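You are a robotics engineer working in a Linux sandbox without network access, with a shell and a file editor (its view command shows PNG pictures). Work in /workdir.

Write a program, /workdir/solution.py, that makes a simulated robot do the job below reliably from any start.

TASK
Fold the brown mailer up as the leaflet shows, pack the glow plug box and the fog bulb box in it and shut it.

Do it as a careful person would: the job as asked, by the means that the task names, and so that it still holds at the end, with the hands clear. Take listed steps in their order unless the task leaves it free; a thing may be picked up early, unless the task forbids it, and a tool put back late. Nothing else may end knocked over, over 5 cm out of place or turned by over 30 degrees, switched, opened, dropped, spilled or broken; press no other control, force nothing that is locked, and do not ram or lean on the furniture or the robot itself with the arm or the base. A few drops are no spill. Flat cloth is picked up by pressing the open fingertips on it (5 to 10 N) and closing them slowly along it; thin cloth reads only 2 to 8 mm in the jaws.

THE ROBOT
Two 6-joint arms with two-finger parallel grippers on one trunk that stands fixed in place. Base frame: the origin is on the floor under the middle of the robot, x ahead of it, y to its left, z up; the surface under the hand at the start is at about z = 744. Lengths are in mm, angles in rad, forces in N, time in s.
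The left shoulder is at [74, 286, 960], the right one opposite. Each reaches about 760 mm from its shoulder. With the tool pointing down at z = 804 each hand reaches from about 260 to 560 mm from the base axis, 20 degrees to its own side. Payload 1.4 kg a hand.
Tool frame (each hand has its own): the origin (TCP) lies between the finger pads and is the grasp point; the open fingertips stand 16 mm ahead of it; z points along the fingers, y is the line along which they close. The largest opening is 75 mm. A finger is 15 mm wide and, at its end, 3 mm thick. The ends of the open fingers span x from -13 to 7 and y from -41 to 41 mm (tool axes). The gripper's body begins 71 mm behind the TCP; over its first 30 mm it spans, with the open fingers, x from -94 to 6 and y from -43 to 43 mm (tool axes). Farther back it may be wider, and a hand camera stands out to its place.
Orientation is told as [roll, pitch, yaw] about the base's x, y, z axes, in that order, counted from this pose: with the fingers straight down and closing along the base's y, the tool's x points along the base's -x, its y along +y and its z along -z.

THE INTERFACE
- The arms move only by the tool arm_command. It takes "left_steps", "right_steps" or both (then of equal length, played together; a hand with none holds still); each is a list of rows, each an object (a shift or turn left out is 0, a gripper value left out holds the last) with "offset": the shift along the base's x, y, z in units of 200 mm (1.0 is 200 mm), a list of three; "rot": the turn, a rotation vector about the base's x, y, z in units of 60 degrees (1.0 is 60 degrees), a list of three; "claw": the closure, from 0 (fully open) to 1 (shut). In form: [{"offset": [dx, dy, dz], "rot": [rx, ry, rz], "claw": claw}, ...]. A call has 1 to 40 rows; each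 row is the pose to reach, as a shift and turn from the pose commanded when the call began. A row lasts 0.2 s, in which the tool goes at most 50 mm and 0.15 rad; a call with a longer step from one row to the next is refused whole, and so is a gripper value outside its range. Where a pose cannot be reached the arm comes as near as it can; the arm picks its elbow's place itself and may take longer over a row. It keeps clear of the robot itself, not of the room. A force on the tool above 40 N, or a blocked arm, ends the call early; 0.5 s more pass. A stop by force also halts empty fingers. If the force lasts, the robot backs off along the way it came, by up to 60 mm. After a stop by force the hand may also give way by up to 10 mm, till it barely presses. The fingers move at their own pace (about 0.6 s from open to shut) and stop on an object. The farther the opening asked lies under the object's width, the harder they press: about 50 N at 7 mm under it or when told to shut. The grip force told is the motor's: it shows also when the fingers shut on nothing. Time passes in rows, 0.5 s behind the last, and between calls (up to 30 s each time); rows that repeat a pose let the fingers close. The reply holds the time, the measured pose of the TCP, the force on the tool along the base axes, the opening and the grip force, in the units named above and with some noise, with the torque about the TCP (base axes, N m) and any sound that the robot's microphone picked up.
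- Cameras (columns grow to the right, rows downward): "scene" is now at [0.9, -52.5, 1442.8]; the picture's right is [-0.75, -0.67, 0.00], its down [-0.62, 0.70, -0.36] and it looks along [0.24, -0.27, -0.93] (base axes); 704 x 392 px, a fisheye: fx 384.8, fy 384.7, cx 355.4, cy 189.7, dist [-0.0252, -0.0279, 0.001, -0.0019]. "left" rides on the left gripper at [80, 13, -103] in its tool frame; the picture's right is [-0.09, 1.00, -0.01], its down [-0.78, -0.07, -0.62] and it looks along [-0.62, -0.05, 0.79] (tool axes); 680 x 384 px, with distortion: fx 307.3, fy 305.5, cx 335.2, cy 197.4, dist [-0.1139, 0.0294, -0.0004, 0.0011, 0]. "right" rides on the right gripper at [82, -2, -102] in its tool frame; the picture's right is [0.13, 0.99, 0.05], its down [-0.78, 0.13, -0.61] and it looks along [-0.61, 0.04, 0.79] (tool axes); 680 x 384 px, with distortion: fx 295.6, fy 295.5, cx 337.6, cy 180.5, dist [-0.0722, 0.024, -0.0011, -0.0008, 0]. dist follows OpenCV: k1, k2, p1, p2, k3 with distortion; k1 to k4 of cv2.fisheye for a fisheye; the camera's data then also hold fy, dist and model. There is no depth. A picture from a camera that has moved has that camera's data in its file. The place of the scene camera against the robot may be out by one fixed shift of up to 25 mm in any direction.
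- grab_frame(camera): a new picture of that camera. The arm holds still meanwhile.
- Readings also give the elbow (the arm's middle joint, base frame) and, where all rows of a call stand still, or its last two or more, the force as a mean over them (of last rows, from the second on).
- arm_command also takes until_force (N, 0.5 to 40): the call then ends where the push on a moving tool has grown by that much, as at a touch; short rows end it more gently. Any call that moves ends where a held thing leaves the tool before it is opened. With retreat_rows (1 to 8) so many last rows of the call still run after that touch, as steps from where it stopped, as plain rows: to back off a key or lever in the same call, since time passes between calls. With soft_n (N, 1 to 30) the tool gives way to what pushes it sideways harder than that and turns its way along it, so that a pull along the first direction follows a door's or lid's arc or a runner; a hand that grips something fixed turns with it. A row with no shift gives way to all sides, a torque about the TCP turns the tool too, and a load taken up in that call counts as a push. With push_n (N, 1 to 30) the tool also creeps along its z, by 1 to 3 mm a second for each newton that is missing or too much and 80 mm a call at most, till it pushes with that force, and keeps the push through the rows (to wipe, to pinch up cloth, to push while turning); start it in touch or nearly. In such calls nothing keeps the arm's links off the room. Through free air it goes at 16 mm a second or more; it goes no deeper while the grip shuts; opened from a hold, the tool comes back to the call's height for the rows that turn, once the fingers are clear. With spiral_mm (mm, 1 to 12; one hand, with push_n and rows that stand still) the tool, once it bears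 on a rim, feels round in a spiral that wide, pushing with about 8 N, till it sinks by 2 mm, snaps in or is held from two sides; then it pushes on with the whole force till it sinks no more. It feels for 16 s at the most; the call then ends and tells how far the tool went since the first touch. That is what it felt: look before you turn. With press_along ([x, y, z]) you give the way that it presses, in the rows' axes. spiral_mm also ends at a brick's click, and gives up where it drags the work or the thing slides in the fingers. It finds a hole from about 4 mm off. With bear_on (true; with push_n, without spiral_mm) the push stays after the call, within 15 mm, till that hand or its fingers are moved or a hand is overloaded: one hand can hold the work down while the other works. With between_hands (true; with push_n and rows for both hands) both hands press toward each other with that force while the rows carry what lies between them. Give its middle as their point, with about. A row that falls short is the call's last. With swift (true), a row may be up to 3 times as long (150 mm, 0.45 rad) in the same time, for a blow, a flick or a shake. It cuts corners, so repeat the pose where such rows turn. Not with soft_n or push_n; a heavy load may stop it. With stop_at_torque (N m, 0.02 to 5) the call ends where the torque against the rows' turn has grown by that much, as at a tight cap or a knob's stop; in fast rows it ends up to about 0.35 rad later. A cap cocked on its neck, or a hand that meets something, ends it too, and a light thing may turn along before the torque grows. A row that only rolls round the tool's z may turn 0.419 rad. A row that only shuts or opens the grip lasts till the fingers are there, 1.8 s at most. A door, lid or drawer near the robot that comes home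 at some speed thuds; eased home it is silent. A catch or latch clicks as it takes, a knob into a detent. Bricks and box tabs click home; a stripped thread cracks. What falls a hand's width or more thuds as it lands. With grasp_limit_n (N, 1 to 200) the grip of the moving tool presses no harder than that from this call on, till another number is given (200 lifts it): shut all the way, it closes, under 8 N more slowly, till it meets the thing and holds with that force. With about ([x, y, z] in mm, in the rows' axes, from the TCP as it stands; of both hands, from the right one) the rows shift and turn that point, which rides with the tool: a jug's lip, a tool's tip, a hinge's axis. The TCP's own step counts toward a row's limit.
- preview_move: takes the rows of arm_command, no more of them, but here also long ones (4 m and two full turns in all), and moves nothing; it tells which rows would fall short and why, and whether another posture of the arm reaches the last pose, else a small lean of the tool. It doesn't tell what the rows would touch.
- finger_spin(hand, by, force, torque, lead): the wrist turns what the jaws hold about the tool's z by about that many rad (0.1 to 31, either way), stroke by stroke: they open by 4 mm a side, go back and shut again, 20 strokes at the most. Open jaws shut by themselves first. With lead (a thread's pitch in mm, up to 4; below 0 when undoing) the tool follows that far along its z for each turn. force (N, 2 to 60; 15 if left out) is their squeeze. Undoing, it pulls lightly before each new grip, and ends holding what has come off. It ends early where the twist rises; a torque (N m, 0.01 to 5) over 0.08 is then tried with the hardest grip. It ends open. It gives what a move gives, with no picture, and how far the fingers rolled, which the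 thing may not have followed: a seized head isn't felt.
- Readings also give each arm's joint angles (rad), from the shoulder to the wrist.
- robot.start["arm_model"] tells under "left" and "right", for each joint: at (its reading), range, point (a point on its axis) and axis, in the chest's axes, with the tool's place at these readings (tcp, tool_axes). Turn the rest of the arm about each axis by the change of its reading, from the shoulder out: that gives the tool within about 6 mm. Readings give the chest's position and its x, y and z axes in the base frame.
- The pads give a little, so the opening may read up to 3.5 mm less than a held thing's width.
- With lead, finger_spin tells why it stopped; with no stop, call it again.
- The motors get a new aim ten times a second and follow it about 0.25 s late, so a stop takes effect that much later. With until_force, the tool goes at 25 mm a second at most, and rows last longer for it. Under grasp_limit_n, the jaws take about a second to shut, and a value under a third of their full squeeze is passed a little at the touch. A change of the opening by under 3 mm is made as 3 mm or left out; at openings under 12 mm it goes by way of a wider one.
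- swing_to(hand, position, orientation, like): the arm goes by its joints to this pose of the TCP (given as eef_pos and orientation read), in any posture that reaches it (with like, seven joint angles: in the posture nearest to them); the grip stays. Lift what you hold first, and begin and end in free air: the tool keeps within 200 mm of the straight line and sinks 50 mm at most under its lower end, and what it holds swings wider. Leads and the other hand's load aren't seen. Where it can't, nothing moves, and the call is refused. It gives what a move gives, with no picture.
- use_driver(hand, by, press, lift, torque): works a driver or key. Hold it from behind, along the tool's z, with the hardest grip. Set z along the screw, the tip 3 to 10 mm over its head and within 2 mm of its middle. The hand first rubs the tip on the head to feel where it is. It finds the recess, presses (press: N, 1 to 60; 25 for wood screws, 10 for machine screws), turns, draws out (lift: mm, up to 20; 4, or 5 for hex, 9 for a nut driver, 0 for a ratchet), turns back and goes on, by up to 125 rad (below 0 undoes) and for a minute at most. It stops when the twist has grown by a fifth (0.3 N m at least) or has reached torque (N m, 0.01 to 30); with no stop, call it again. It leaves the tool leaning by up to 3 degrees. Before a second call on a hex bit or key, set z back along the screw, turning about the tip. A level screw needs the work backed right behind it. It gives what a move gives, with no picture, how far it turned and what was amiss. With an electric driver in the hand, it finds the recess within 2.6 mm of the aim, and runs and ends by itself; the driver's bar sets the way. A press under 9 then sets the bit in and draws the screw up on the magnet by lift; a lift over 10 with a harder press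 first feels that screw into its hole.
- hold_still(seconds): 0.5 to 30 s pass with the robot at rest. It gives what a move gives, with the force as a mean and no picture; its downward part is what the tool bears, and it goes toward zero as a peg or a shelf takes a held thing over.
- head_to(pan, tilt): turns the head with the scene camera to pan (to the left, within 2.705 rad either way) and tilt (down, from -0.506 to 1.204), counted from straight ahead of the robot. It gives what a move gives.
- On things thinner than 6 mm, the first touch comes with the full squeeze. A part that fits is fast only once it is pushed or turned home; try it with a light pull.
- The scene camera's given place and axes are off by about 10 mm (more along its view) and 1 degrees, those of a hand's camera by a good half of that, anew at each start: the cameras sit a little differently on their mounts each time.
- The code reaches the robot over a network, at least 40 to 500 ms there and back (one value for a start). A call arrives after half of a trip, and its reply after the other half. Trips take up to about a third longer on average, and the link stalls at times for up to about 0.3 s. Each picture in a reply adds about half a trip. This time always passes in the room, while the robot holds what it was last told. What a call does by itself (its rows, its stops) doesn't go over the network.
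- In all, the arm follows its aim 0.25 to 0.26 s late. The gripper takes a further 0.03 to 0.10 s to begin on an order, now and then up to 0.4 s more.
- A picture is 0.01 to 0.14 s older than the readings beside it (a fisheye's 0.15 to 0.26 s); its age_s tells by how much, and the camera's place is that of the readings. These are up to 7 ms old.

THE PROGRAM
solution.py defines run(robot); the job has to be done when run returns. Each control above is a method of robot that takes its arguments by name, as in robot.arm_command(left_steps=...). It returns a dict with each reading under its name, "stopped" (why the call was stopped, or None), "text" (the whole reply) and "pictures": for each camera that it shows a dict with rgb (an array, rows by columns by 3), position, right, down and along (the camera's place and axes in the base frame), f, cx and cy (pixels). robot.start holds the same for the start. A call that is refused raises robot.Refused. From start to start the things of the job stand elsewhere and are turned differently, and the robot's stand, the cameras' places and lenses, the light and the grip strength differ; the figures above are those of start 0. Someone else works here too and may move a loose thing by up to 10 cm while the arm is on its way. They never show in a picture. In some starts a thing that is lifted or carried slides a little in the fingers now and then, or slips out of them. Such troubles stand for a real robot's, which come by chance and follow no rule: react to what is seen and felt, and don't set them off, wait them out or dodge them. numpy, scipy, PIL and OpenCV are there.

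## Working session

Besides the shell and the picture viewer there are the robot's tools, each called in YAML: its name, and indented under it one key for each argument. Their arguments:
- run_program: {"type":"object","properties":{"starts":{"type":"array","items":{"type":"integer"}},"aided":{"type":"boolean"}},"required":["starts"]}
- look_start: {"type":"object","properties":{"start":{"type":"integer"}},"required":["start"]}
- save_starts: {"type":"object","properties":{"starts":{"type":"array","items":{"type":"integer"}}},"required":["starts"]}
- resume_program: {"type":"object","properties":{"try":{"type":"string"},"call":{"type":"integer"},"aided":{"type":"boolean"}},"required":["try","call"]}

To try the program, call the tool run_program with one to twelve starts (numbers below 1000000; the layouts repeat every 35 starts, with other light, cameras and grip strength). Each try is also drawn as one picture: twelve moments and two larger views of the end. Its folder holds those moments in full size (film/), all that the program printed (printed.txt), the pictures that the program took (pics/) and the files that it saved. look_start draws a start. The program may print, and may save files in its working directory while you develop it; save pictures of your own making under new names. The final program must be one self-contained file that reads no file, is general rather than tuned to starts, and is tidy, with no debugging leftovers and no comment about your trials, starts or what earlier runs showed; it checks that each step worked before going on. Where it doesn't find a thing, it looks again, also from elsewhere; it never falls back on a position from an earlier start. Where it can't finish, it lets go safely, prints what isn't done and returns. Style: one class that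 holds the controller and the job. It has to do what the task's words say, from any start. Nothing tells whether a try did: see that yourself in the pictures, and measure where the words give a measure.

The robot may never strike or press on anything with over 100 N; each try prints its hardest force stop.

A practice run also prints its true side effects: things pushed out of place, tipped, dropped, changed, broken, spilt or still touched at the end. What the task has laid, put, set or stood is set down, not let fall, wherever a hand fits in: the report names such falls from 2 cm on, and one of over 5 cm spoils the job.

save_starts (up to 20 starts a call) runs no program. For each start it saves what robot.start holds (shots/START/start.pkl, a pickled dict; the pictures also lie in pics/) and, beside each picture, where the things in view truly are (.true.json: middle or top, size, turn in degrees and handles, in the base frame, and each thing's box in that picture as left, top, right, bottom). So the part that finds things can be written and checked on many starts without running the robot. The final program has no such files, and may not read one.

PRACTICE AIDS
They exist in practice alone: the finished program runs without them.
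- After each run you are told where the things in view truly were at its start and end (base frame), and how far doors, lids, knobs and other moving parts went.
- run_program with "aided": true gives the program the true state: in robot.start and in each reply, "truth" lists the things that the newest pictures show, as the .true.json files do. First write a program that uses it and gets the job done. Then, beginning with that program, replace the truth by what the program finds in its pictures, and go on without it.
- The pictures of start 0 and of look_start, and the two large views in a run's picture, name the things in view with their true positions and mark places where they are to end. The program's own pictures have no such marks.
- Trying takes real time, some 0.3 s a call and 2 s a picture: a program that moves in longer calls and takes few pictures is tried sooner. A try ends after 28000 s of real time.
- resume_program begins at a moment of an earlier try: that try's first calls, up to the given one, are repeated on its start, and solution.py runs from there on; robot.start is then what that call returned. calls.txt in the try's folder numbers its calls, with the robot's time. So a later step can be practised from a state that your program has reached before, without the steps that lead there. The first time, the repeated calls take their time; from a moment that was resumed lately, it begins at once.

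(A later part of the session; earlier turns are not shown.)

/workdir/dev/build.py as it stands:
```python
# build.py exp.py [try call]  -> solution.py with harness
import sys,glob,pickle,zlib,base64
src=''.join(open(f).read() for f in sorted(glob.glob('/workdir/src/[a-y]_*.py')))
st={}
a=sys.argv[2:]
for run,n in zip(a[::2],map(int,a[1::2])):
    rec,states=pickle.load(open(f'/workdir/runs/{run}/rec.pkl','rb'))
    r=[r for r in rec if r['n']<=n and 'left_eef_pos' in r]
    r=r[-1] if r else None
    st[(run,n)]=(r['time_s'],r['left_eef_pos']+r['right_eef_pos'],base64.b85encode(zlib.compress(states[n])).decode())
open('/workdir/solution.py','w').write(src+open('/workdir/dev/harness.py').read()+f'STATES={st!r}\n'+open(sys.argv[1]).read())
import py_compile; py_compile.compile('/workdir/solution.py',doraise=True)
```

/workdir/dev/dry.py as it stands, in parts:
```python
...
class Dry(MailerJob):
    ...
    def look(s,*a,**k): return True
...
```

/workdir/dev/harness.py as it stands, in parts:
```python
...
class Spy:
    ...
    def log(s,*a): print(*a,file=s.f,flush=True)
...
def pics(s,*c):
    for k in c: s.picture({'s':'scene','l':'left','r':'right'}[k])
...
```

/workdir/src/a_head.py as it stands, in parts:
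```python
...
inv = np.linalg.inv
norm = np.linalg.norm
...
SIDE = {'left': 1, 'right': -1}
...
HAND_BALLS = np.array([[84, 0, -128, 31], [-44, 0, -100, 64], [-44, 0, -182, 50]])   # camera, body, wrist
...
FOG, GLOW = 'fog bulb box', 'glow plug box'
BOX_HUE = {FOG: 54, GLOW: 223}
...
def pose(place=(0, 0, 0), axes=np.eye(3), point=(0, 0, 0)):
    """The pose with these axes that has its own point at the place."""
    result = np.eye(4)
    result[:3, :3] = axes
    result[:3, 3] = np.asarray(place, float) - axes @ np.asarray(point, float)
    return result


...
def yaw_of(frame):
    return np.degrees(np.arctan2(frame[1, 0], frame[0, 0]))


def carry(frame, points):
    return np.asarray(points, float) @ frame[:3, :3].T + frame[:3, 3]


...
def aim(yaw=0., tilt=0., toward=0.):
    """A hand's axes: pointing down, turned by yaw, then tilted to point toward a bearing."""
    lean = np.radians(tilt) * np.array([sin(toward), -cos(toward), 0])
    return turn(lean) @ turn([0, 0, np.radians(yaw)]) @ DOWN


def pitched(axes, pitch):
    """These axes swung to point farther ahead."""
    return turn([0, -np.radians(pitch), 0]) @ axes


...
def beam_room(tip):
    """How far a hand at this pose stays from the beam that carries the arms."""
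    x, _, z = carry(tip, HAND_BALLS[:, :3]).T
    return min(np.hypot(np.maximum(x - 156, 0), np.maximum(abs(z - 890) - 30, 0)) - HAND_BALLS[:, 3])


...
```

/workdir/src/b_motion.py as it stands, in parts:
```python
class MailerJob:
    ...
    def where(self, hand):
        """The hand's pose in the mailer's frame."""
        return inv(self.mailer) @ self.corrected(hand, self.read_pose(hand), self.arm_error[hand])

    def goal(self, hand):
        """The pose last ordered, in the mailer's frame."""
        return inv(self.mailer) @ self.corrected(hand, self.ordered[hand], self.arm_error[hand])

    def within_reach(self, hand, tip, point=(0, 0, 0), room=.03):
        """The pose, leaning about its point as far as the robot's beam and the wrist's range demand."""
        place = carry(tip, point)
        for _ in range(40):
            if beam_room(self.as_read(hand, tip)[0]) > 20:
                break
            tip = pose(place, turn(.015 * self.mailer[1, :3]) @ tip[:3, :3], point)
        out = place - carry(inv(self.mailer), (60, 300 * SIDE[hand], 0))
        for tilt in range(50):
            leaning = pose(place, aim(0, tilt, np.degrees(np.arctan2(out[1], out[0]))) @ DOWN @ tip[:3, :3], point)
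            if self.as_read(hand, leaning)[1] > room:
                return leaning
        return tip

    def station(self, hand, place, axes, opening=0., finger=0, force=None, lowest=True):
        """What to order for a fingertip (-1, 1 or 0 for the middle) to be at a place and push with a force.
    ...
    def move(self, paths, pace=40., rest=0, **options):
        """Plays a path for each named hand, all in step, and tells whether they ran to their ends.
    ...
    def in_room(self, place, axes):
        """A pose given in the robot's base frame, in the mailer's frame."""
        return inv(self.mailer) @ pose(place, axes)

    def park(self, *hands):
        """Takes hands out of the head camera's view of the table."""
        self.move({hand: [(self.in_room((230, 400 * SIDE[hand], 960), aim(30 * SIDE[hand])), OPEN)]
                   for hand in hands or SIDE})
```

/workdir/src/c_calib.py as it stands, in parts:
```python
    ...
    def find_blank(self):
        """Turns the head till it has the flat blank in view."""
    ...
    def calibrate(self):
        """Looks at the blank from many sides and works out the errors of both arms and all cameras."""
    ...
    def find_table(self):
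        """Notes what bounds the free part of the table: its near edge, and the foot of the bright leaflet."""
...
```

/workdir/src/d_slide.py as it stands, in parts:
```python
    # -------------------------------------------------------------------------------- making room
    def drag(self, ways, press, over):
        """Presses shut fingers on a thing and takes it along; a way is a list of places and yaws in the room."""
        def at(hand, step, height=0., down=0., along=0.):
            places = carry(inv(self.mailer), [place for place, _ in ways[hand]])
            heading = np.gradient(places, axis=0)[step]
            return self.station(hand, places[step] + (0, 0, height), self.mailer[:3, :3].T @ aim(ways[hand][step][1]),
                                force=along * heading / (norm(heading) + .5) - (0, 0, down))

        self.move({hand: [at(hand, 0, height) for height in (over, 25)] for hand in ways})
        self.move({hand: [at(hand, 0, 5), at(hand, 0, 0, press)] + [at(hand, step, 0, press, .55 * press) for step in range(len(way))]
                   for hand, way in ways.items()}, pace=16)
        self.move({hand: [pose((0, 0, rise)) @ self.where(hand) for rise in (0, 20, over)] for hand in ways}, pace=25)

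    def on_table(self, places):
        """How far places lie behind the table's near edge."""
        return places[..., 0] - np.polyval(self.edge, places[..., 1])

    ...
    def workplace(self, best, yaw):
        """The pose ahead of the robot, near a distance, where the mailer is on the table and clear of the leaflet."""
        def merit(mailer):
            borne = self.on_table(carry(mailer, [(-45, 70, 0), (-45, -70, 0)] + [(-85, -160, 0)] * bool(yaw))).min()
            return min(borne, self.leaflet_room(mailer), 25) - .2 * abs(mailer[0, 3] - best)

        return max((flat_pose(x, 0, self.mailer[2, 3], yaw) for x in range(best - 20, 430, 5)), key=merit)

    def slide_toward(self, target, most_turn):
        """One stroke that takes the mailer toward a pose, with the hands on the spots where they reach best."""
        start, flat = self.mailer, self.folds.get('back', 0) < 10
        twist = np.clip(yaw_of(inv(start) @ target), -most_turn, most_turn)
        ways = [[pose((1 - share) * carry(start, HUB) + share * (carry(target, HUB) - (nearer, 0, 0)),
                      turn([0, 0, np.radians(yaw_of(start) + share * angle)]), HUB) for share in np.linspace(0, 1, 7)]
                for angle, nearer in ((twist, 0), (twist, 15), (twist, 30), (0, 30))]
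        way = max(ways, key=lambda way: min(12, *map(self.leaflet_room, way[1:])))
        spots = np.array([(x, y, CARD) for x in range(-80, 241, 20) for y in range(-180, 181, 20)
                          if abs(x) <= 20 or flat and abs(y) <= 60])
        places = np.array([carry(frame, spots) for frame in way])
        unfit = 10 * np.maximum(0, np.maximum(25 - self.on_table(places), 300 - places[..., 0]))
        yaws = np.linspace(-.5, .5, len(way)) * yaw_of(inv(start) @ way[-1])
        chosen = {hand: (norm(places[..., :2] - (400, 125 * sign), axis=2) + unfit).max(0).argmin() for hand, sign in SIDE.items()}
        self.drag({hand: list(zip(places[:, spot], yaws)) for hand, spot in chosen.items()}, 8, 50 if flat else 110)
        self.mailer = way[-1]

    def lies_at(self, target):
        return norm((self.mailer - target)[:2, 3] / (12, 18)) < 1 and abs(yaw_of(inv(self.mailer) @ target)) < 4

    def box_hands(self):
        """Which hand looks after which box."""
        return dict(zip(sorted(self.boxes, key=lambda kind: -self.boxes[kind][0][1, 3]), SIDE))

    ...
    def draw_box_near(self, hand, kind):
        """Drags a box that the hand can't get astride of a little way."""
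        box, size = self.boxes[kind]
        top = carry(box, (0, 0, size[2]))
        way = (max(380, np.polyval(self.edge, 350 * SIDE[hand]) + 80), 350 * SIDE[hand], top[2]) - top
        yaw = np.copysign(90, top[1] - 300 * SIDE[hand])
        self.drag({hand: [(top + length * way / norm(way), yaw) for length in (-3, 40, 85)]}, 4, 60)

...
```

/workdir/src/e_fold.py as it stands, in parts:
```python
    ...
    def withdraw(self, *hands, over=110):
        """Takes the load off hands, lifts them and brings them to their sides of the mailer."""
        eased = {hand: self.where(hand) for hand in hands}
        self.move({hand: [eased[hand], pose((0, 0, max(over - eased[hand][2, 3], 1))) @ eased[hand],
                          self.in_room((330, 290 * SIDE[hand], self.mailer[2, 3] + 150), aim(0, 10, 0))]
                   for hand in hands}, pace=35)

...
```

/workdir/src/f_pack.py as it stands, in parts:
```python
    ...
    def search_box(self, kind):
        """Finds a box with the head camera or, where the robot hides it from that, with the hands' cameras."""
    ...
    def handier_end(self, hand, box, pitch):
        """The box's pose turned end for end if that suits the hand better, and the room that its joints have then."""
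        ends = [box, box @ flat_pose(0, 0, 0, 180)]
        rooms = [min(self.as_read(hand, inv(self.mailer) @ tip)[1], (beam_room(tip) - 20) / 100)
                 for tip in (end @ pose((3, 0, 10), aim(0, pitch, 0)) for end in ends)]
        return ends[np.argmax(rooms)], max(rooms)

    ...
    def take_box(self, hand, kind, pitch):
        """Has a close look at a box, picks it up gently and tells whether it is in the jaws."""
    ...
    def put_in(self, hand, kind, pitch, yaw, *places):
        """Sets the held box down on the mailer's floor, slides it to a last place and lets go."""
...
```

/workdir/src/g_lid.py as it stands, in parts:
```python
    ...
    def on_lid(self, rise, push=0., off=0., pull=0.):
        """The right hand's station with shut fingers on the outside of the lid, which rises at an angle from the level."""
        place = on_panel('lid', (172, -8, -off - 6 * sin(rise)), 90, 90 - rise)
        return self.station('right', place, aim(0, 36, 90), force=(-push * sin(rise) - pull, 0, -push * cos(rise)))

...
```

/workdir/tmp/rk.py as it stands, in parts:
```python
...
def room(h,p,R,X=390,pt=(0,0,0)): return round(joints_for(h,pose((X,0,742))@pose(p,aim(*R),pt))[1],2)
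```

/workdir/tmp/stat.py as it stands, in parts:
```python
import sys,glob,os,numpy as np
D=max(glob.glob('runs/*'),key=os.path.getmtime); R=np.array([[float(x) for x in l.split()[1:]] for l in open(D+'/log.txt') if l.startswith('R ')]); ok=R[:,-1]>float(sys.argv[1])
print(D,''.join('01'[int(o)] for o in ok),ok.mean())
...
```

run_program:
  starts: [5,20,34,13]
  aided: true

```text
start 5: the program ran to its end; ended at 314 s after 170 calls; force stops 1, the hardest at 40 N; side effects: the hand isn't clear of pk mailer; picture: runs/070_start5/film.png
truly, at the start (base frame, mm): brown mailer middle [391.0, -142.0, 748.0], turned 179.0 degrees; glow plug box middle [214.0, -415.0, 759.0], turned -144.0 degrees; brown mailer inside top [391.0, -146.0, 749.0], turned 179.0 degrees; fog bulb box middle [615.0, 74.0, 760.0], turned -71.0 degrees; brown mailer right back ear middle [270.0, -222.0, 748.0], turned to 0.0 degrees (shut 90.0, open 0.0); brown mailer right lid wing middle [282.0, -306.0, 748.0], turned to 0.0 degrees (shut 90.0, open 0.0); brown mailer back wall middle [390.0, -225.0, 748.0], turned to -0.0 degrees (shut 90.0, open 0.0); brown mailer lid middle [388.0, -307.0, 748.0], turned to -0.0 degrees (shut 90.0, open 0.0); brown mailer right outer wall middle [266.0, -140.0, 748.0], turned to -0.0 degrees (shut 90.0, open 0.0); brown mailer right wall top middle [236.0, -140.0, 748.0], turned to -0.0 degrees (shut 90.0, open 0.0); brown mailer right inner wall middle [207.0, -139.0, 748.0], turned to -0.0 degrees (shut 90.0, open 0.0); brown mailer tuck flap middle [387.0, -385.0, 748.0], turned to -0.0 degrees (shut 90.0, open 0.0); brown mailer left lid wing middle [495.0, -310.0, 748.0], turned to 0.0 degrees (shut 90.0, open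 0.0); brown mailer right front ear middle [273.0, -59.0, 748.0], turned to -0.0 degrees (shut 90.0, open 0.0); brown mailer left back ear middle [509.0, -226.0, 748.0], turned to 0.0 degrees (shut 90.0, open 0.0); brown mailer front wall middle [393.0, -60.0, 748.0], turned to 0.0 degrees (shut 90.0, open 0.0)
truly, at the end (base frame, mm): brown mailer middle [347.0, 40.0, 748.0], turned -124.0 degrees; glow plug box middle [363.0, -390.0, 759.0], turned 0.0 degrees; brown mailer inside top [350.0, 37.0, 749.0], turned -124.0 degrees; fog bulb box middle [419.0, 393.0, 760.0], turned 0.0 degrees; brown mailer right back ear middle [347.0, -105.0, 748.0], turned to 0.3 degrees (shut 90.0, open 0.0); brown mailer back wall middle [415.0, -7.0, 748.0], turned to 0.0 degrees (shut 90.0, open 0.0); brown mailer right outer wall middle [276.0, -64.0, 748.0], turned to 0.1 degrees (shut 90.0, open 0.0); brown mailer left back ear middle [482.0, 92.0, 748.0], turned to 0.2 degrees (shut 90.0, open 0.0); brown mailer left outer wall middle [417.0, 143.0, 748.0], turned to 0.0 degrees (shut 90.0, open 0.0); brown mailer right wall top middle [259.0, -88.0, 748.0], turned to 0.0 degrees (shut 90.0, open 0.0); brown mailer left wall top middle [434.0, 168.0, 748.0], turned to 0.0 degrees (shut 90.0, open 0.0); brown mailer right inner wall middle [243.0, -113.0, 748.0], turned to -0.0 degrees (shut 90.0, open 0.0); brown mailer right lid wing middle [424.0, -142.0, 748.0], turned to 0.2 degrees (shut 90.0, open 0.0); brown mailer lid middle [483.0, -53.0, 748.0], turned to 0.0 degrees (shut 90.0, open 0.0); brown mailer right front ear middle [212.0, -13.0, 748.0], turned to 0.1 degrees (shut 90.0, open 0.0); brown mailer front wall middle [278.0, 86.0, 748.0], turned to 0.1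 degrees (shut 90.0, open 0.0)
truly, parts that move: brown mailer right back ear turns from 90 (shut) to 0 (open) degrees: 0 at the start, 0 to 0.3 on the way, 0.3 at the end; brown mailer right lid wing turns from 90 (shut) to 0 (open) degrees: 0 at the start, 0 to 0.2 on the way, 0.2 at the end; brown mailer back wall turns from 90 (shut) to 0 (open) degrees: -0 at the start, -0 to -0 on the way, 0 at the end; brown mailer lid turns from 90 (shut) to 0 (open) degrees: -0 at the start, -0 to -0 on the way, 0 at the end; brown mailer right outer wall turns from 90 (shut) to 0 (open) degrees: -0 at the start, -0 to 0.1 on the way, 0.1 at the end; brown mailer right wall top turns from 90 (shut) to 0 (open) degrees: -0 at the start, -0 to -0 on the way, 0 at the end; brown mailer right inner wall turns from 90 (shut) to 0 (open) degrees: -0 at the start, -0 to -0 on the way, -0 at the end; brown mailer tuck flap turns from 90 (shut) to 0 (open) degrees: -0 at the start, -0 to -0 on the way, 0 at the end

start 20: the program ran to its end; ended at 232 s after 157 calls; force stops 2, the hardest at 41 N; side effects: none; picture: runs/070_start20/film.png
truly, at the start (base frame, mm): brown mailer middle [431.0, 46.0, 736.0], turned -3.0 degrees; glow plug box middle [312.0, -133.0, 748.0], turned 84.0 degrees; brown mailer inside top [431.0, 50.0, 737.0], turned -3.0 degrees; fog bulb box middle [229.0, 276.0, 748.0], turned -4.0 degrees; brown mailer left front ear middle [307.0, -28.0, 736.0], turned to -0.0 degrees (shut 90.0, open 0.0); brown mailer left lid wing middle [335.0, 218.0, 736.0], turned to 0.0 degrees (shut 90.0, open 0.0); brown mailer left back ear middle [316.0, 135.0, 736.0], turned to 0.0 degrees (shut 90.0, open 0.0); brown mailer left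 wall top middle [276.0, 55.0, 736.0], turned to 0.0 degrees (shut 90.0, open 0.0); brown mailer left outer wall middle [306.0, 53.0, 736.0], turned to -0.0 degrees (shut 90.0, open 0.0); brown mailer left inner wall middle [247.0, 57.0, 736.0], turned to 0.0 degrees (shut 90.0, open 0.0); brown mailer lid middle [440.0, 210.0, 736.0], turned to -0.0 degrees (shut 90.0, open 0.0); brown mailer tuck flap middle [445.0, 288.0, 736.0], turned to -0.0 degrees (shut 90.0, open 0.0); brown mailer front wall middle [426.0, -37.0, 736.0], turned to 0.0 degrees (shut 90.0, open 0.0); brown mailer back wall middle [436.0, 129.0, 736.0], turned to -0.0 degrees (shut 90.0, open 0.0); brown mailer right lid wing middle [547.0, 205.0, 736.0], turned to 0.0 degrees (shut 90.0, open 0.0); brown mailer right back ear middle [555.0, 121.0, 736.0], turned to 0.0 degrees (shut 90.0, open 0.0)
truly, at the end (base frame, mm): brown mailer middle [370.0, 1.0, 736.0], turned -53.0 degrees; glow plug box middle [371.0, -391.0, 748.0], turned 1.0 degrees; brown mailer inside top [373.0, 3.0, 737.0], turned -53.0 degrees; fog bulb box middle [360.0, 393.0, 748.0], turned 0.0 degrees; brown mailer right outer wall middle [445.0, -99.0, 736.0], turned to -0.0 degrees (shut 90.0, open 0.0); brown mailer right wall top middle [463.0, -123.0, 736.0], turned to 0.1 degrees (shut 90.0, open 0.0); brown mailer right front ear middle [376.0, -144.0, 736.0], turned to 0.1 degrees (shut 90.0, open 0.0); brown mailer back wall middle [437.0, 51.0, 736.0], turned to -0.0 degrees (shut 90.0, open 0.0); brown mailer left back ear middle [364.0, 146.0, 736.0], turned to 0.2 degrees (shut 90.0, open 0.0); brown mailer right inner wall middle [480.0, -147.0, 736.0], turned to -0.0 degrees (shut 90.0, open 0.0);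 brown mailer left lid wing middle [439.0, 185.0, 736.0], turned to 0.1 degrees (shut 90.0, open 0.0); brown mailer lid middle [502.0, 99.0, 736.0], turned to 0.0 degrees (shut 90.0, open 0.0); brown mailer right back ear middle [507.0, -46.0, 736.0], turned to 0.1 degrees (shut 90.0, open 0.0); brown mailer left outer wall middle [295.0, 101.0, 736.0], turned to 0.0 degrees (shut 90.0, open 0.0); brown mailer front wall middle [304.0, -48.0, 736.0], turned to 0.0 degrees (shut 90.0, open 0.0); brown mailer left wall top middle [277.0, 125.0, 736.0], turned to -0.0 degrees (shut 90.0, open 0.0)
truly, parts that move: brown mailer left front ear turns from 90 (shut) to 0 (open) degrees: -0 at the start, -0 to -0 on the way, 0 at the end; brown mailer left lid wing turns from 90 (shut) to 0 (open) degrees: 0 at the start, 0 to 0.1 on the way, 0.1 at the end; brown mailer left back ear turns from 90 (shut) to 0 (open) degrees: 0 at the start, 0 to 0.2 on the way, 0.2 at the end; brown mailer left wall top turns from 90 (shut) to 0 (open) degrees: 0 at the start, 0 to 0 on the way, -0 at the end; brown mailer left outer wall turns from 90 (shut) to 0 (open) degrees: -0 at the start, -0 to 0.1 on the way, 0 at the end; brown mailer left inner wall turns from 90 (shut) to 0 (open) degrees: 0 at the start, 0 to 0 on the way, -0 at the end; brown mailer lid turns from 90 (shut) to 0 (open) degrees: -0 at the start, -0 to -0 on the way, 0 at the end; brown mailer tuck flap turns from 90 (shut) to 0 (open) degrees: -0 at the start, -0 to -0 on the way, -0 at the end

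start 34: the program ran to its end; ended at 291 s after 159 calls; force stops 2, the hardest at 48 N; side effects: none; picture: runs/070_start34/film.png
truly, at the start (base frame, mm): brown mailer middle [430.0, -95.0, 744.0], turned -127.0 degrees; glow plug box middle [399.0, -393.0, 756.0], turned 30.0 degrees; brown mailer inside top [433.0, -97.0, 746.0], turned -127.0 degrees; fog bulb box middle [671.0, 24.0, 757.0], turned -78.0 degrees; brown mailer right inner wall middle [318.0, -242.0, 744.0], turned to 0.0 degrees (shut 90.0, open 0.0); brown mailer right wall top middle [336.0, -218.0, 744.0], turned to 0.0 degrees (shut 90.0, open 0.0); brown mailer left front ear middle [437.0, 50.0, 744.0], turned to -0.0 degrees (shut 90.0, open 0.0); brown mailer right back ear middle [422.0, -240.0, 744.0], turned to 0.0 degrees (shut 90.0, open 0.0); brown mailer right lid wing middle [497.0, -280.0, 744.0], turned to 0.0 degrees (shut 90.0, open 0.0); brown mailer right outer wall middle [354.0, -194.0, 744.0], turned to -0.0 degrees (shut 90.0, open 0.0)
truly, at the end (base frame, mm): brown mailer middle [372.0, -9.0, 744.0], turned -93.0 degrees; glow plug box middle [399.0, -393.0, 756.0], turned 30.0 degrees; brown mailer inside top [376.0, -10.0, 746.0], turned -93.0 degrees; fog bulb box middle [517.0, 396.0, 757.0], turned 0.0 degrees; brown mailer left inner wall middle [381.0, 174.0, 744.0], turned to -0.0 degrees (shut 90.0, open 0.0); brown mailer left wall top middle [380.0, 145.0, 744.0], turned to 0.1 degrees (shut 90.0, open 0.0); brown mailer left front ear middle [296.0, 114.0, 744.0], turned to 0.0 degrees (shut 90.0, open 0.0); brown mailer left outer wall middle [378.0, 115.0, 744.0], turned to -0.0 degrees (shut 90.0, open 0.0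); brown mailer right inner wall middle [362.0, -193.0, 744.0], turned to -0.0 degrees (shut 90.0, open 0.0); brown mailer left back ear middle [459.0, 106.0, 744.0], turned to 0.0 degrees (shut 90.0, open 0.0); brown mailer right wall top middle [364.0, -164.0, 744.0], turned to -0.0 degrees (shut 90.0, open 0.0); brown mailer right front ear middle [284.0, -125.0, 744.0], turned to 0.0 degrees (shut 90.0, open 0.0)
truly, parts that move: brown mailer right inner wall turns from 90 (shut) to 0 (open) degrees: 0 at the start, 0 to 0 on the way, -0 at the end; brown mailer right wall top turns from 90 (shut) to 0 (open) degrees: 0 at the start, 0 to 0 on the way, -0 at the end; brown mailer left front ear turns from 90 (shut) to 0 (open) degrees: -0 at the start, -0 to -0 on the way, 0 at the end; brown mailer right back ear turns from 90 (shut) to 0 (open) degrees: 0 at the start, 0 to 0 on the way, 0 at the end; brown mailer right lid wing turns from 90 (shut) to 0 (open) degrees: 0 at the start, 0 to 0 on the way, 0 at the end; brown mailer right outer wall turns from 90 (shut) to 0 (open) degrees: -0 at the start, -0 to 0.3 on the way, 0 at the end; brown mailer right front ear turns from 90 (shut) to 0 (open) degrees: -0 at the start, -0 to -0 on the way, 0 at the end; brown mailer back wall turns from 90 (shut) to 0 (open) degrees: -0 at the start, -0 to -0 on the way, -0 at the end

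start 13: the program ran to its end; ended at 303 s after 159 calls; force stops 0; side effects: none; picture: runs/070_start13/film.png
truly, at the start (base frame, mm): brown mailer middle [372.0, 133.0, 740.0], turned -112.0 degrees; glow plug box middle [412.0, 588.0, 751.0], turned 84.0 degrees; brown mailer inside top [375.0, 131.0, 741.0], turned -112.0 degrees; fog bulb box middle [545.0, -161.0, 753.0], turned -115.0 degrees; brown mailer left front ear middle [339.0, 274.0, 740.0], turned to -0.0 degrees (shut 90.0, open 0.0); brown mailer front wall middle [295.0, 163.0, 740.0], turned to 0.0 degrees (shut 90.0, open 0.0); brown mailer left outer wall middle [417.0, 249.0, 740.0], turned to -0.0 degrees (shut 90.0, open 0.0); brown mailer left wall top middle [428.0, 277.0, 740.0], turned to 0.0 degrees (shut 90.0, open 0.0); brown mailer left inner wall middle [439.0, 304.0, 740.0], turned to 0.0 degrees (shut 90.0, open 0.0); brown mailer left back ear middle [491.0, 214.0, 740.0], turned to 0.0 degrees (shut 90.0, open 0.0); brown mailer right front ear middle [252.0, 51.0, 740.0], turned to -0.0 degrees (shut 90.0, open 0.0); brown mailer back wall middle [449.0, 102.0, 740.0], turned to -0.0 degrees (shut 90.0, open 0.0); brown mailer right outer wall middle [326.0, 16.0, 740.0], turned to -0.0 degrees (shut 90.0, open 0.0); brown mailer right wall top middle [315.0, -11.0, 740.0], turned to 0.0 degrees (shut 90.0, open 0.0); brown mailer left lid wing middle [565.0, 171.0, 740.0], turned to 0.0 degrees (shut 90.0, open 0.0); brown mailer right inner wall middle [304.0, -39.0, 740.0], turned to 0.0 degrees (shut 90.0, open 0.0)
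truly, at the end (base frame, mm): brown mailer middle [347.0, 7.0, 740.0], turned -62.0 degrees; glow plug box middle [412.0, 588.0, 751.0], turned 84.0 degrees; brown mailer inside top [350.0, 9.0, 741.0], turned -62.0 degrees; fog bulb box middle [362.0, -387.0, 753.0], turned -179.0 degrees; brown mailer left lid wing middle [424.0, 169.0, 803.0], turned to 0.5 degrees (shut 90.0, open 0.0); brown mailer left back ear middle [358.0, 148.0, 754.0], turned to 0.6 degrees (shut 90.0, open 0.0); brown mailer left inner wall middle [259.0, 169.0, 741.0], turned to -0.0 degrees (shut 90.0, open 0.0); brown mailer right front ear middle [339.0, -122.0, 770.0], turned to 52.1 degrees (shut 90.0, open 0.0); brown mailer left wall top middle [273.0, 143.0, 740.0], turned to -0.0 degrees (shut 90.0, open 0.0); brown mailer right inner wall middle [434.0, -155.0, 741.0], turned to 0.1 degrees (shut 90.0, open 0.0); brown mailer left outer wall middle [287.0, 117.0, 740.0], turned to 0.6 degrees (shut 90.0, open 0.0); brown mailer right wall top middle [420.0, -130.0, 740.0], turned to 0.5 degrees (shut 90.0, open 0.0); brown mailer right outer wall middle [406.0, -103.0, 740.0], turned to 0.8 degrees (shut 90.0, open 0.0); brown mailer left front ear middle [221.0, 75.0, 753.0], turned to 0.0 degrees (shut 90.0, open 0.0); brown mailer lid middle [474.0, 75.0, 803.0], turned to 0.8 degrees (shut 90.0, open 0.0); brown mailer tuck flap middle [529.0, 105.0, 848.0], turned to 0.0 degrees (shut 90.0, open 0.0)
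truly, parts that move: brown mailer left front ear turns from 90 (shut) to 0 (open) degrees: -0 at the start, -0 to -0 on the way, 0 at the end; brown mailer front wall turns from 90 (shut) to 0 (open) degrees: 0 at the start, 0 to 79.5 on the way, 32 at the end; brown mailer left outer wall turns from 90 (shut) to 0 (open) degrees: -0 at the start, -0 to 0.6 on the way, 0.6 at the end; brown mailer left wall top turns from 90 (shut) to 0 (open) degrees: 0 at the start, 0 to 0 on the way, -0 at the end; brown mailer left inner wall turns from 90 (shut) to 0 (open) degrees: 0 at the start, 0 to 0 on the way, -0 at the end; brown mailer left back ear turns from 90 (shut) to 0 (open) degrees: 0 at the start, 0 to 0.6 on the way, 0.6 at the end; brown mailer right front ear turns from 90 (shut) to 0 (open) degrees: -0 at the start, -0 to 90.2 on the way, 52.1 at the end; brown mailer back wall turns from 90 (shut) to 0 (open) degrees: -0 at the start, -0.2 to 81 on the way, 35.3 at the end
```

```bash
cd /workdir; cat > tmp/lg.py <<'E'
# lg.py run from to : compact log
import sys,re,glob
d=sorted(glob.glob(f'/workdir/runs/*{sys.argv[1]}'))[-1]; a,b=(list(map(int,sys.argv[2:4]))+[0,9999][len(sys.argv[2:4]):]); n=0
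for l in open(d+'/log.txt'):
    m=re.match(r'(\d+) ',l)
    if m: n=int(m[1])
    if a<=n<=b and not l.startswith('  true'):
        l=re.sub(r'e\(([^)]*)\)',lambda m:'' if max(abs(float(v)) for v in m[1].split())<4.5 else 'e('+' '.join('%.0f'%float(v) for v in m[1].split())+')',l.rstrip()) if m else l.rstrip()
        l=re.sub(r' F\(([^)]*)\)',lambda m:'' if max(abs(float(v)) for v in m[1].split())<6 else m[0],l)
        print(l.replace('  ',' ').replace('stopped in row','row').replace('the force on the tool passed','force')[:190])
E
for n in 5 20 34 13; do echo == $n; grep -E '^(at|cal)' runs/070_start$n/log.txt | uniq | tr '\n' ';'; grep -h '!!' runs/070_start$n/log.txt | sed 's/ .*!!//' | cut -c1-110; done; python3 tmp/lg.py 070_start13 112 132;  python3 tmp/lg.py 070_start20 110 128
```

```text
== 5
cal True;at [ 390.1 -145.7] -91 to 365.0;at [398.2  23.9] -90 to 365.0;at [367.8  43.3] -59 to 365.0;at [367.8  43.6] -59 to 365.0;at [347.  36.] -35 to 365.0;at [347.   36.6] -35 to 365.0;94 right hand out of reach, approached as far as the arm can: row 9 (row 9: the arm would meet the robot's bod
95 right hand out of reach, approached as far as the arm can: row 1 (row 1: the arm would meet the robot's bod
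113 stopped in row 5 (left hand): the force on the tool passed its limit at 40 N (the readings are from after 
126 stopped in row 12 (left hand): the arm was blocked (arm near the other arm); the commanded pose is now the
127 left hand out of reach, approached as far as the arm can: row 5 (row 5: the arm would meet the other arm; 
133 stopped in row 12 (left hand): the arm was blocked (arm near the other arm); the commanded pose is now the
134 left hand out of reach, approached as far as the arm can: row 6 (row 6: the arm would meet the other arm; 
140 stopped in row 12 (left hand): the arm was blocked (arm near the other arm); the commanded pose is now the
141 left hand out of reach, approached as far as the arm can: row 6 (row 6: the arm would meet the other arm; 
147 stopped in row 12 (left hand): the arm was blocked (arm near the other arm); the commanded pose is now the
148 left hand out of reach, approached as far as the arm can: row 6 (row 6: the arm would meet the other arm; 
154 left hand out of reach, approached as far as the arm can: row 11 (row 11: the arm would meet the other arm
155 left hand out of reach, approached as far as the arm can: row 1 (row 1: the arm would meet the other arm; 
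156 right hand out of reach, approached as far as the arm can: row 9 (row 9: joint 6 at its end (1 is at the s
161 left hand out of reach, approached as far as the arm can: row 11 (row 11: the arm would meet the other arm
162 right hand out of reach, approached as far as the arm can: row 1 (row 1: the arm would meet the other arm;
163 left hand out of reach, approached as far as the arm can: row 1 (row 1: the arm would meet the other arm; 
168 right hand out of reach, approached as far as the arm can: row 11 (row 11: the arm would meet the other ar
169 right hand out of reach, approached as far as the arm can: row 1 (row 1: the arm would meet the other arm;
170 left hand out of reach, approached as far as the arm can: row 1 (row 1: the arm would meet the other arm; 
== 20
cal True;at [429.1  44.2] 86 to 365.0;at [432.   43.3] 83 to 365.0;at [396.9  17.8] 61 to 365.0;at [383.    6.3] 50 to 365.0;at [377.2   2.7] 46 to 365.0;at [373.2   0.5] 40 to 365.0;at [370.6  -0. ] 38 to 365.0;at [369.9  -0.3] 37 to 365.0;at [369.4  -0.4] 37 to 365.0;at [369.2  -0.2] 37 to 365.0;at [368.7  -0.2] 37 to 365.0;at [368.2  -0.5] 37 to 365.0;72 stopped in row 1 (right hand): the force on the tool passed its limit at 41 N (the readings are from after 
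93 stopped in row 4 (right hand): the force on the tool passed its limit at 40 N (the readings are from after 
== 34
cal True;at [420.4 -97.1] -38 to 425.0;at [420.5 -96.4] -38 to 425.0;at [420.3 -96.1] -38 to 425.0;at [387.8 -48.2] -24 to 425.0;at [349.  -10.5] -6 to 425.0;at [357.6 -11.7] -5 to 425.0;at [360.9 -11.7] -4 to 425.0;at [361.9 -11.7] -4 to 425.0;at [362.9 -10.8] -3 to 425.0;65 left hand out of reach, approached as far as the arm can: row 14 (row 14: the arm would meet the other arm;
66 right hand out of reach, approached as far as the arm can: row 1 (row 1: the arm would meet the other arm; 
67 left hand out of reach, approached as far as the arm can: row 1 (row 1: the arm would meet the other arm; s
72 stopped in row 15 (right hand): the force on the tool passed its limit at 48 N (the readings are from after
73 right hand out of reach, approached as far as the arm can: row 5 (row 5: the arm would meet the other arm; 
79 left hand out of reach, approached as far as the arm can: row 13 (row 13: the arm would meet the other arm;
80 left hand out of reach, approached as far as the arm can: row 1 (row 1: the arm would meet the other arm; s
86 left hand out of reach, approached as far as the arm can: row 13 (row 13: the arm would meet the other arm;
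87 left hand out of reach, approached as far as the arm can: row 1 (row 1: the arm would meet the other arm; s
93 left hand out of reach, approached as far as the arm can: row 14 (row 14: the arm would meet the other arm;
94 left hand out of reach, approached as far as the arm can: row 2 (row 2: the arm would meet the other arm; s
== 13
cal True;at [378.7 130. ] -22 to 365.0;at [335.7  46.8] -4 to 365.0;at [337.4  17.4] 14 to 365.0;at [350.9   7.7] 22 to 365.0;at [358.7   5.3] 27 to 365.0;at [359.3   4.6] 27 to 365.0;at [359.6   4.9] 27 to 365.0;at [360.    4.2] 28 to 365.0;at [360.7   4.4] 28 to 365.0;114 l(80 281 180) w75 r(-190 -232 180) w75 M(-4 5 2|0/0)
at [360.  4.2] 28 to 365.0
116 l(99 61 28) w0 r(-21 -119 28) w0 M(-4 5 2|0/0)
117 l(90 68 -3) e(6 -9 6) F(5 -1 13) w0 r(8 -136 -3) e(-19 10 7) F(-4 1 7) w0 M(-3 5 2|1/0)
118 l(96 59 54) w0 r(-11 -126 53) w0 M(-3 5 2|1/0)
119 l(97 411 223) w75 r(-326 -268 223) w75 M(-5 11 2|-3/0)
123 l(83 280 180) w75 r(-194 -230 180) w75 M(-4 5 2|1/0)
at [360.7  4.4] 28 to 365.0
125 l(-22 61 27) w0 M(-4 5 2|1/0)
126 l(-25 92 -9) e(4 -22 10) F(-1 1 26) w0 M(-4 5 2|1/0)
127 r(-81 -126 18) w60 M(-4 5 2|1/0)
128 r(-80 -126 1) w60 M(-4 5 2|1/0)
129 r(-81 -100 4) e(1 -15 1) F(6 -4 5) w60 M(-4 5 2|1/0)
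130 r(-80 -84 49) e(-0 -11 -1) w60 M(-4 5 2|1/0) rfe=54
131 r(-86 -92 36) w25 M(-4 5 2|1/0) rfe=72
132 r(-86 -92 36) w25 M(-4 5 2|1/0) rfe=72
113 l(99 61 28) w0 r(-21 -119 28) w0 M(2 -0 12|-0/0)
114 l(105 32 -3) e(-6 19 8) F(-4 4 8) w0 r(-65 -105 -2) e(33 -6 5) F(5 1 14) w0 M(0 0 12|-2/0)
115 l(99 52 55) w0 r(-32 -111 54) w0 M(-1 1 12|-2/0)
116 l(97 411 237) w75 r(-326 -268 237) w75 M(6 -3 12|6/0)
at [370.6 -0. ] 38 to 365.0
120 l(99 61 28) w0 r(-21 -119 28) w0 M(2 -0 12|0/0)
121 l(106 38 -3) e(-7 17 8) F(-5 5 8) w0 r(-56 -109 -2) e(32 -4 6) F(5 0 15) w0 M(2 -0 12|-1/0)
122 l(99 55 55) w0 r(-24 -114 54) w0 M(2 -0 12|-1/0)
123 l(97 411 237) w75 r(-326 -268 237) w75 M(6 -3 12|5/0)
at [369.9 -0.3] 37 to 365.0
127 l(99 61 28) w0 r(-21 -119 28) w0 M(3 -0 12|-0/0)
128 l(107 39 -3) e(-8 17 8) F(-5 2 8) w0 r(-54 -110 -2) e(30 -3 5) F(6 2 15) w0 M(3 -0 12|-0/0)
```

```bash
cd /workdir && python3 tmp/lg.py 070_start34 57 73 | cut -c1-150;  python3 tmp/lg.py 070_start5 84 127 | grep -v '^at' | cut -c1-150
```

```text
57 l(-227 446 25) w39 M(6 7 -1|1/0)
58 l(-227 446 8) w39 M(6 7 -1|1/0)
59 l(-228 445 68) w75 M(6 7 -1|1/0)
60 l(-454 278 216) w75 M(6 7 -1|1/0)
61 l(-454 278 216) w75 r(34 -356 216) w75 M(6 7 -1|1/0)
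at [420.4 -97.1] -38 to 425.0
65 l(-41 60 28) e(-3 -1 12) w0 r(-21 -80 28) e(4 5 3) w0 M(6 7 -1|1/0) !! left hand out of reach, approached as far as the arm can: row 14 (row 14: th
66 l(-159 88 -4) e(117 -29 34) w0 r(1 49 -4) e(-17 -121 34) w0 M(6 7 -1|1/0) !! right hand out of reach, approached as far as the arm can: row 1 (row 
67 l(-42 59 80) e(-1 0 -54) w0 r(-16 -73 80) e(-0 -0 -50) w0 M(6 7 -1|1/0) !! left hand out of reach, approached as far as the arm can: row 1 (row 1: 
68 l(-27 436 216) w75 r(-332 -304 216) e(-2 -0 -53) w75 M(-31 -98 -1|-59/0)
at [420.4 -97.1] -38 to 425.0
72 l(-41 60 28) e(6 1 13) w0 r(-21 -80 28) e(3 -2 -25) F(3 -1 12) w0 M(6 8 -1|1/0) !! row 15 (right hand): force its limit at 48 N (the readings are f
73 l(-159 88 -4) e(117 -27 11) w0 r(1 49 -4) e(-19 -130 8) w0 M(6 8 -1|1/0) !! right hand out of reach, approached as far as the arm can: row 5 (row 5
84 r(514 -195 50) w0 M(-3 -0 1|0/0)
85 r(457 -120 23) e(-0 -17 2) F(-3 -3 15) w0 M(-3 -0 1|0/0)
86 r(457 -137 86) w0 M(-3 -0 1|0/0)
87 r(425 -166 215) w75 M(-3 -0 1|0/0)
88 l(-375 -170 215) w75 r(425 -166 215) w75 M(-3 -0 1|0/0)
92 r(437 -124 80) w75 M(-3 -0 1|0/0)
94 r(456 -148 9) w75 M(-3 -0 1|0/0) !! right hand out of reach, approached as far as the arm can: row 9 (row 9: the arm would meet the robot's body; s
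95 r(456 -148 9) w60 M(-3 -0 1|0/0) !! right hand out of reach, approached as far as the arm can: row 1 (row 1: the arm would meet the robot's body; s
96 r(456 -148 24) w42 M(-3 -0 1|0/0)
97 r(419 -34 24) w42 M(-3 -0 1|0/0)
98 r(419 -34 7) e(0 0 5) F(-5 0 18) w42 M(-3 -0 1|0/0)
99 r(419 -34 72) w75 M(-3 -0 1|0/0)
100 r(425 -166 215) w75 M(-3 -0 1|0/0)
101 l(-375 -170 215) w75 r(425 -166 215) w75 M(-3 -0 1|0/0)
105 l(-61 39 28) w0 r(119 -61 28) w0 M(-3 -0 1|0/0)
106 l(-97 -86 0) e(7 31 2) F(7 3 13) w0 r(71 59 -4) e(14 -22 7) F(-5 -4 7) w0 M(-22 -30 1|32/0)
107 l(-89 -55 53) w0 r(85 36 53) w0 M(-22 -31 1|32/0)
108 l(-292 233 215) w74 r(112 -458 215) w75 M(5 -4 1|-28/0)
112 l(-1 79 28) w0 r(79 -61 28) w0 M(-3 1 1|1/0)
113 l(-72 6 -0) e(73 72 5) w0 r(101 44 -5) e(-19 -101 9) w0 M(-4 1 1|1/0) !! row 5 (left hand): force its limit at 40 N (the readings are from after t
114 l(1 78 55) w0 r(82 -58 54) w0 M(-4 1 1|1/0)
115 l(-119 378 215) w75 r(-137 -422 215) w75 M(10 21 1|-59/0)
119 l(-1 79 28) w0 r(79 -61 28) w0 M(-3 1 1|1/0)
120 l(-71 6 -0) e(22 25 3) F(7 2 12) w0 r(101 43 -5) e(2 -25 8) F(-1 -1 12) w0 M(-7 -20 1|25/0)
121 l(-50 31 53) w0 r(103 19 53) w0 M(-7 -20 1|25/0)
122 l(-119 378 215) w75 r(-137 -422 215) w75 M(-10 14 1|-35/0)
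126 l(39 60 28) e(-42 21 44) w0 r(39 -60 28) e(12 -38 44) w0 M(-2 2 1|1/0) !! row 12 (left hand): the arm was blocked (arm near the other arm); the co
127 l(-18 39 -1) e(51 24 23) w0 r(114 7 -5) e(-73 -70 20) w0 M(-2 2 1|1/0) !! left hand out of reach, approached as far as the arm can: row 5 (row 5: 
```

```bash
cd /workdir && python3 - <<'E'
s=open('/workdir/src/d_slide.py').read()
a=s.index('    def drag(');b=s.index('    def on_table')
s=s[:a]+'''    def drag(self, ways, yaws, press, over):
        """Presses shut fingers on a thing and takes it along, each hand through places in the room.

        The fingertips trail, so that friction eases them instead of wedging them, and their lag is made up at the end."""
        def at(hand, step, height=0., down=0., along=0.):
            heading = ways[hand][-1] - ways[hand][0]
            axes = pitched(aim(yaws[step], -12, np.degrees(np.arctan2(heading[1], heading[0]))), 10)
            tip = self.in_room(ways[hand][step] + (0, 0, height), axes)
            force = along * heading / (norm(heading) + 3) - (0, 0, down)
            return self.station(hand, tip[:3, 3], tip[:3, :3], force=force @ self.mailer[:3, :3])

        done = (self.move({hand: [at(hand, 0, height) for height in (over, 25)] for hand in ways})
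                and self.move({hand: [at(hand, 0, 5), at(hand, 0, 0, press)]
                               + [at(hand, step, 0, press, .6 * press) for step in range(len(yaws))] for hand in ways}, pace=16))
        for _ in range(2):
            lags = {hand: (carry(inv(self.mailer), way[-1]) - self.where(hand)[:3, 3]) * (1, 1, 0) for hand, way in ways.items()}
            done = (done and max(map(norm, lags.values())) > 5
                    and self.move({hand: [pose(lag) @ self.goal(hand)] for hand, lag in lags.items()}, pace=10))
        self.move({hand: [pose((0, 0, rise)) @ self.where(hand) for rise in (0, 20, over)] for hand in ways}, pace=25)

'''+s[b:]
a=s.index("        unfit =");b=s.index("        self.mailer = way[-1]")
s=s[:a]+'''        unfit = (norm(places[..., :2] - (400, 0), axis=2) + abs(places[..., 0] - 400)
                 + 10 * np.maximum(0, np.maximum(25 - self.on_table(places), 315 - places[..., 0]))).max(0)
        crowded = 10 * np.maximum(0, 215 - (places[:, :, None, 1] - places[:, None, :, 1]).min(0))
        chosen = divmod((unfit + unfit[:, None] + crowded).argmin(), len(spots))
        self.drag({hand: places[:, spot] for hand, spot in zip(SIDE, chosen)},
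                  np.linspace(-.5, .5, len(way)) * yaw_of(inv(start) @ way[-1]), 6, 50 if flat else 110)
'''+s[b:]
s=s.replace("self.drag({hand: [(top + length * way / norm(way), yaw) for length in (-3, 40, 85)]}, 4, 60)","self.drag({hand: top + np.outer((-3, 40, 85), way / norm(way))}, [yaw] * 3, 3, 60)")
open('/workdir/src/d_slide.py','w').write(s)
s=open('/workdir/src/a_head.py').read()
s=s.replace('''"""How far a hand at this pose stays from the beam that carries the arms."""''','''"""How much nearer the robot lets a hand at this pose come to the beam that carries the arms."""''').replace("- HAND_BALLS[:, 3])","- HAND_BALLS[:, 3]) - 26")
open('/workdir/src/a_head.py','w').write(s)
s=open('/workdir/src/b_motion.py').read(); s=s.replace("[0]) > 20:","[0]) > 0:"); open('/workdir/src/b_motion.py','w').write(s)
s=open('/workdir/src/f_pack.py').read(); s=s.replace("(beam_room(tip) - 20) / 100","beam_room(tip) / 200"); open('/workdir/src/f_pack.py','w').write(s)
s=open('/workdir/src/h_job.py').read()
s+='''    def square_up(self):
        target = self.workplace(425, 0)
        for _ in range(6):
            self.look()
            if self.lies_at(target):
                return
            self.slide_toward(target, 60)
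            self.withdraw(*SIDE)

    def pack(self):
        self.park()
        for kind in BOX_HUE:
            self.search_box(kind)
        hands = self.box_hands()
        side = SIDE[hands[GLOW]]
        log(self.take_box(hands[FOG], FOG, 26))
        width = self.reading[hands[FOG] + '_gripper_width'] + 1
        log(self.put_in(hands[FOG], FOG, 26, 0, (4, -side * (64 - width / 2))))
        log(self.take_box(hands[GLOW], GLOW, 20))
        log(self.put_in(hands[GLOW], GLOW, 20, -90 * side, (-3, side * (26 + width) / 2), (3, side * width / 2)))

'''
open('/workdir/src/h_job.py','w').write(s)
E
sed -i "/self.pics('l')/d" src/g_lid.py
cat > tmp/e.py <<'E'
class Dev(MailerJob):
    def main(s):
        s.find_blank(); log('cal',s.calibrate()); s.look(); s.find_table()
        for f in 'make_room raise_front raise_back square_up set_back fold_ears roll_sides pack fold_lid shut_lid'.split():
            log('#',f); getattr(s,f)(); s.look()
        s.move({'right':[s.on_lid(0,off=o) for o in (0,20,60)]},pace=8); s.pics('l'); s.park(); s.look()
E
python3 dev/build.py tmp/e.py
```

```text
(no output)
```

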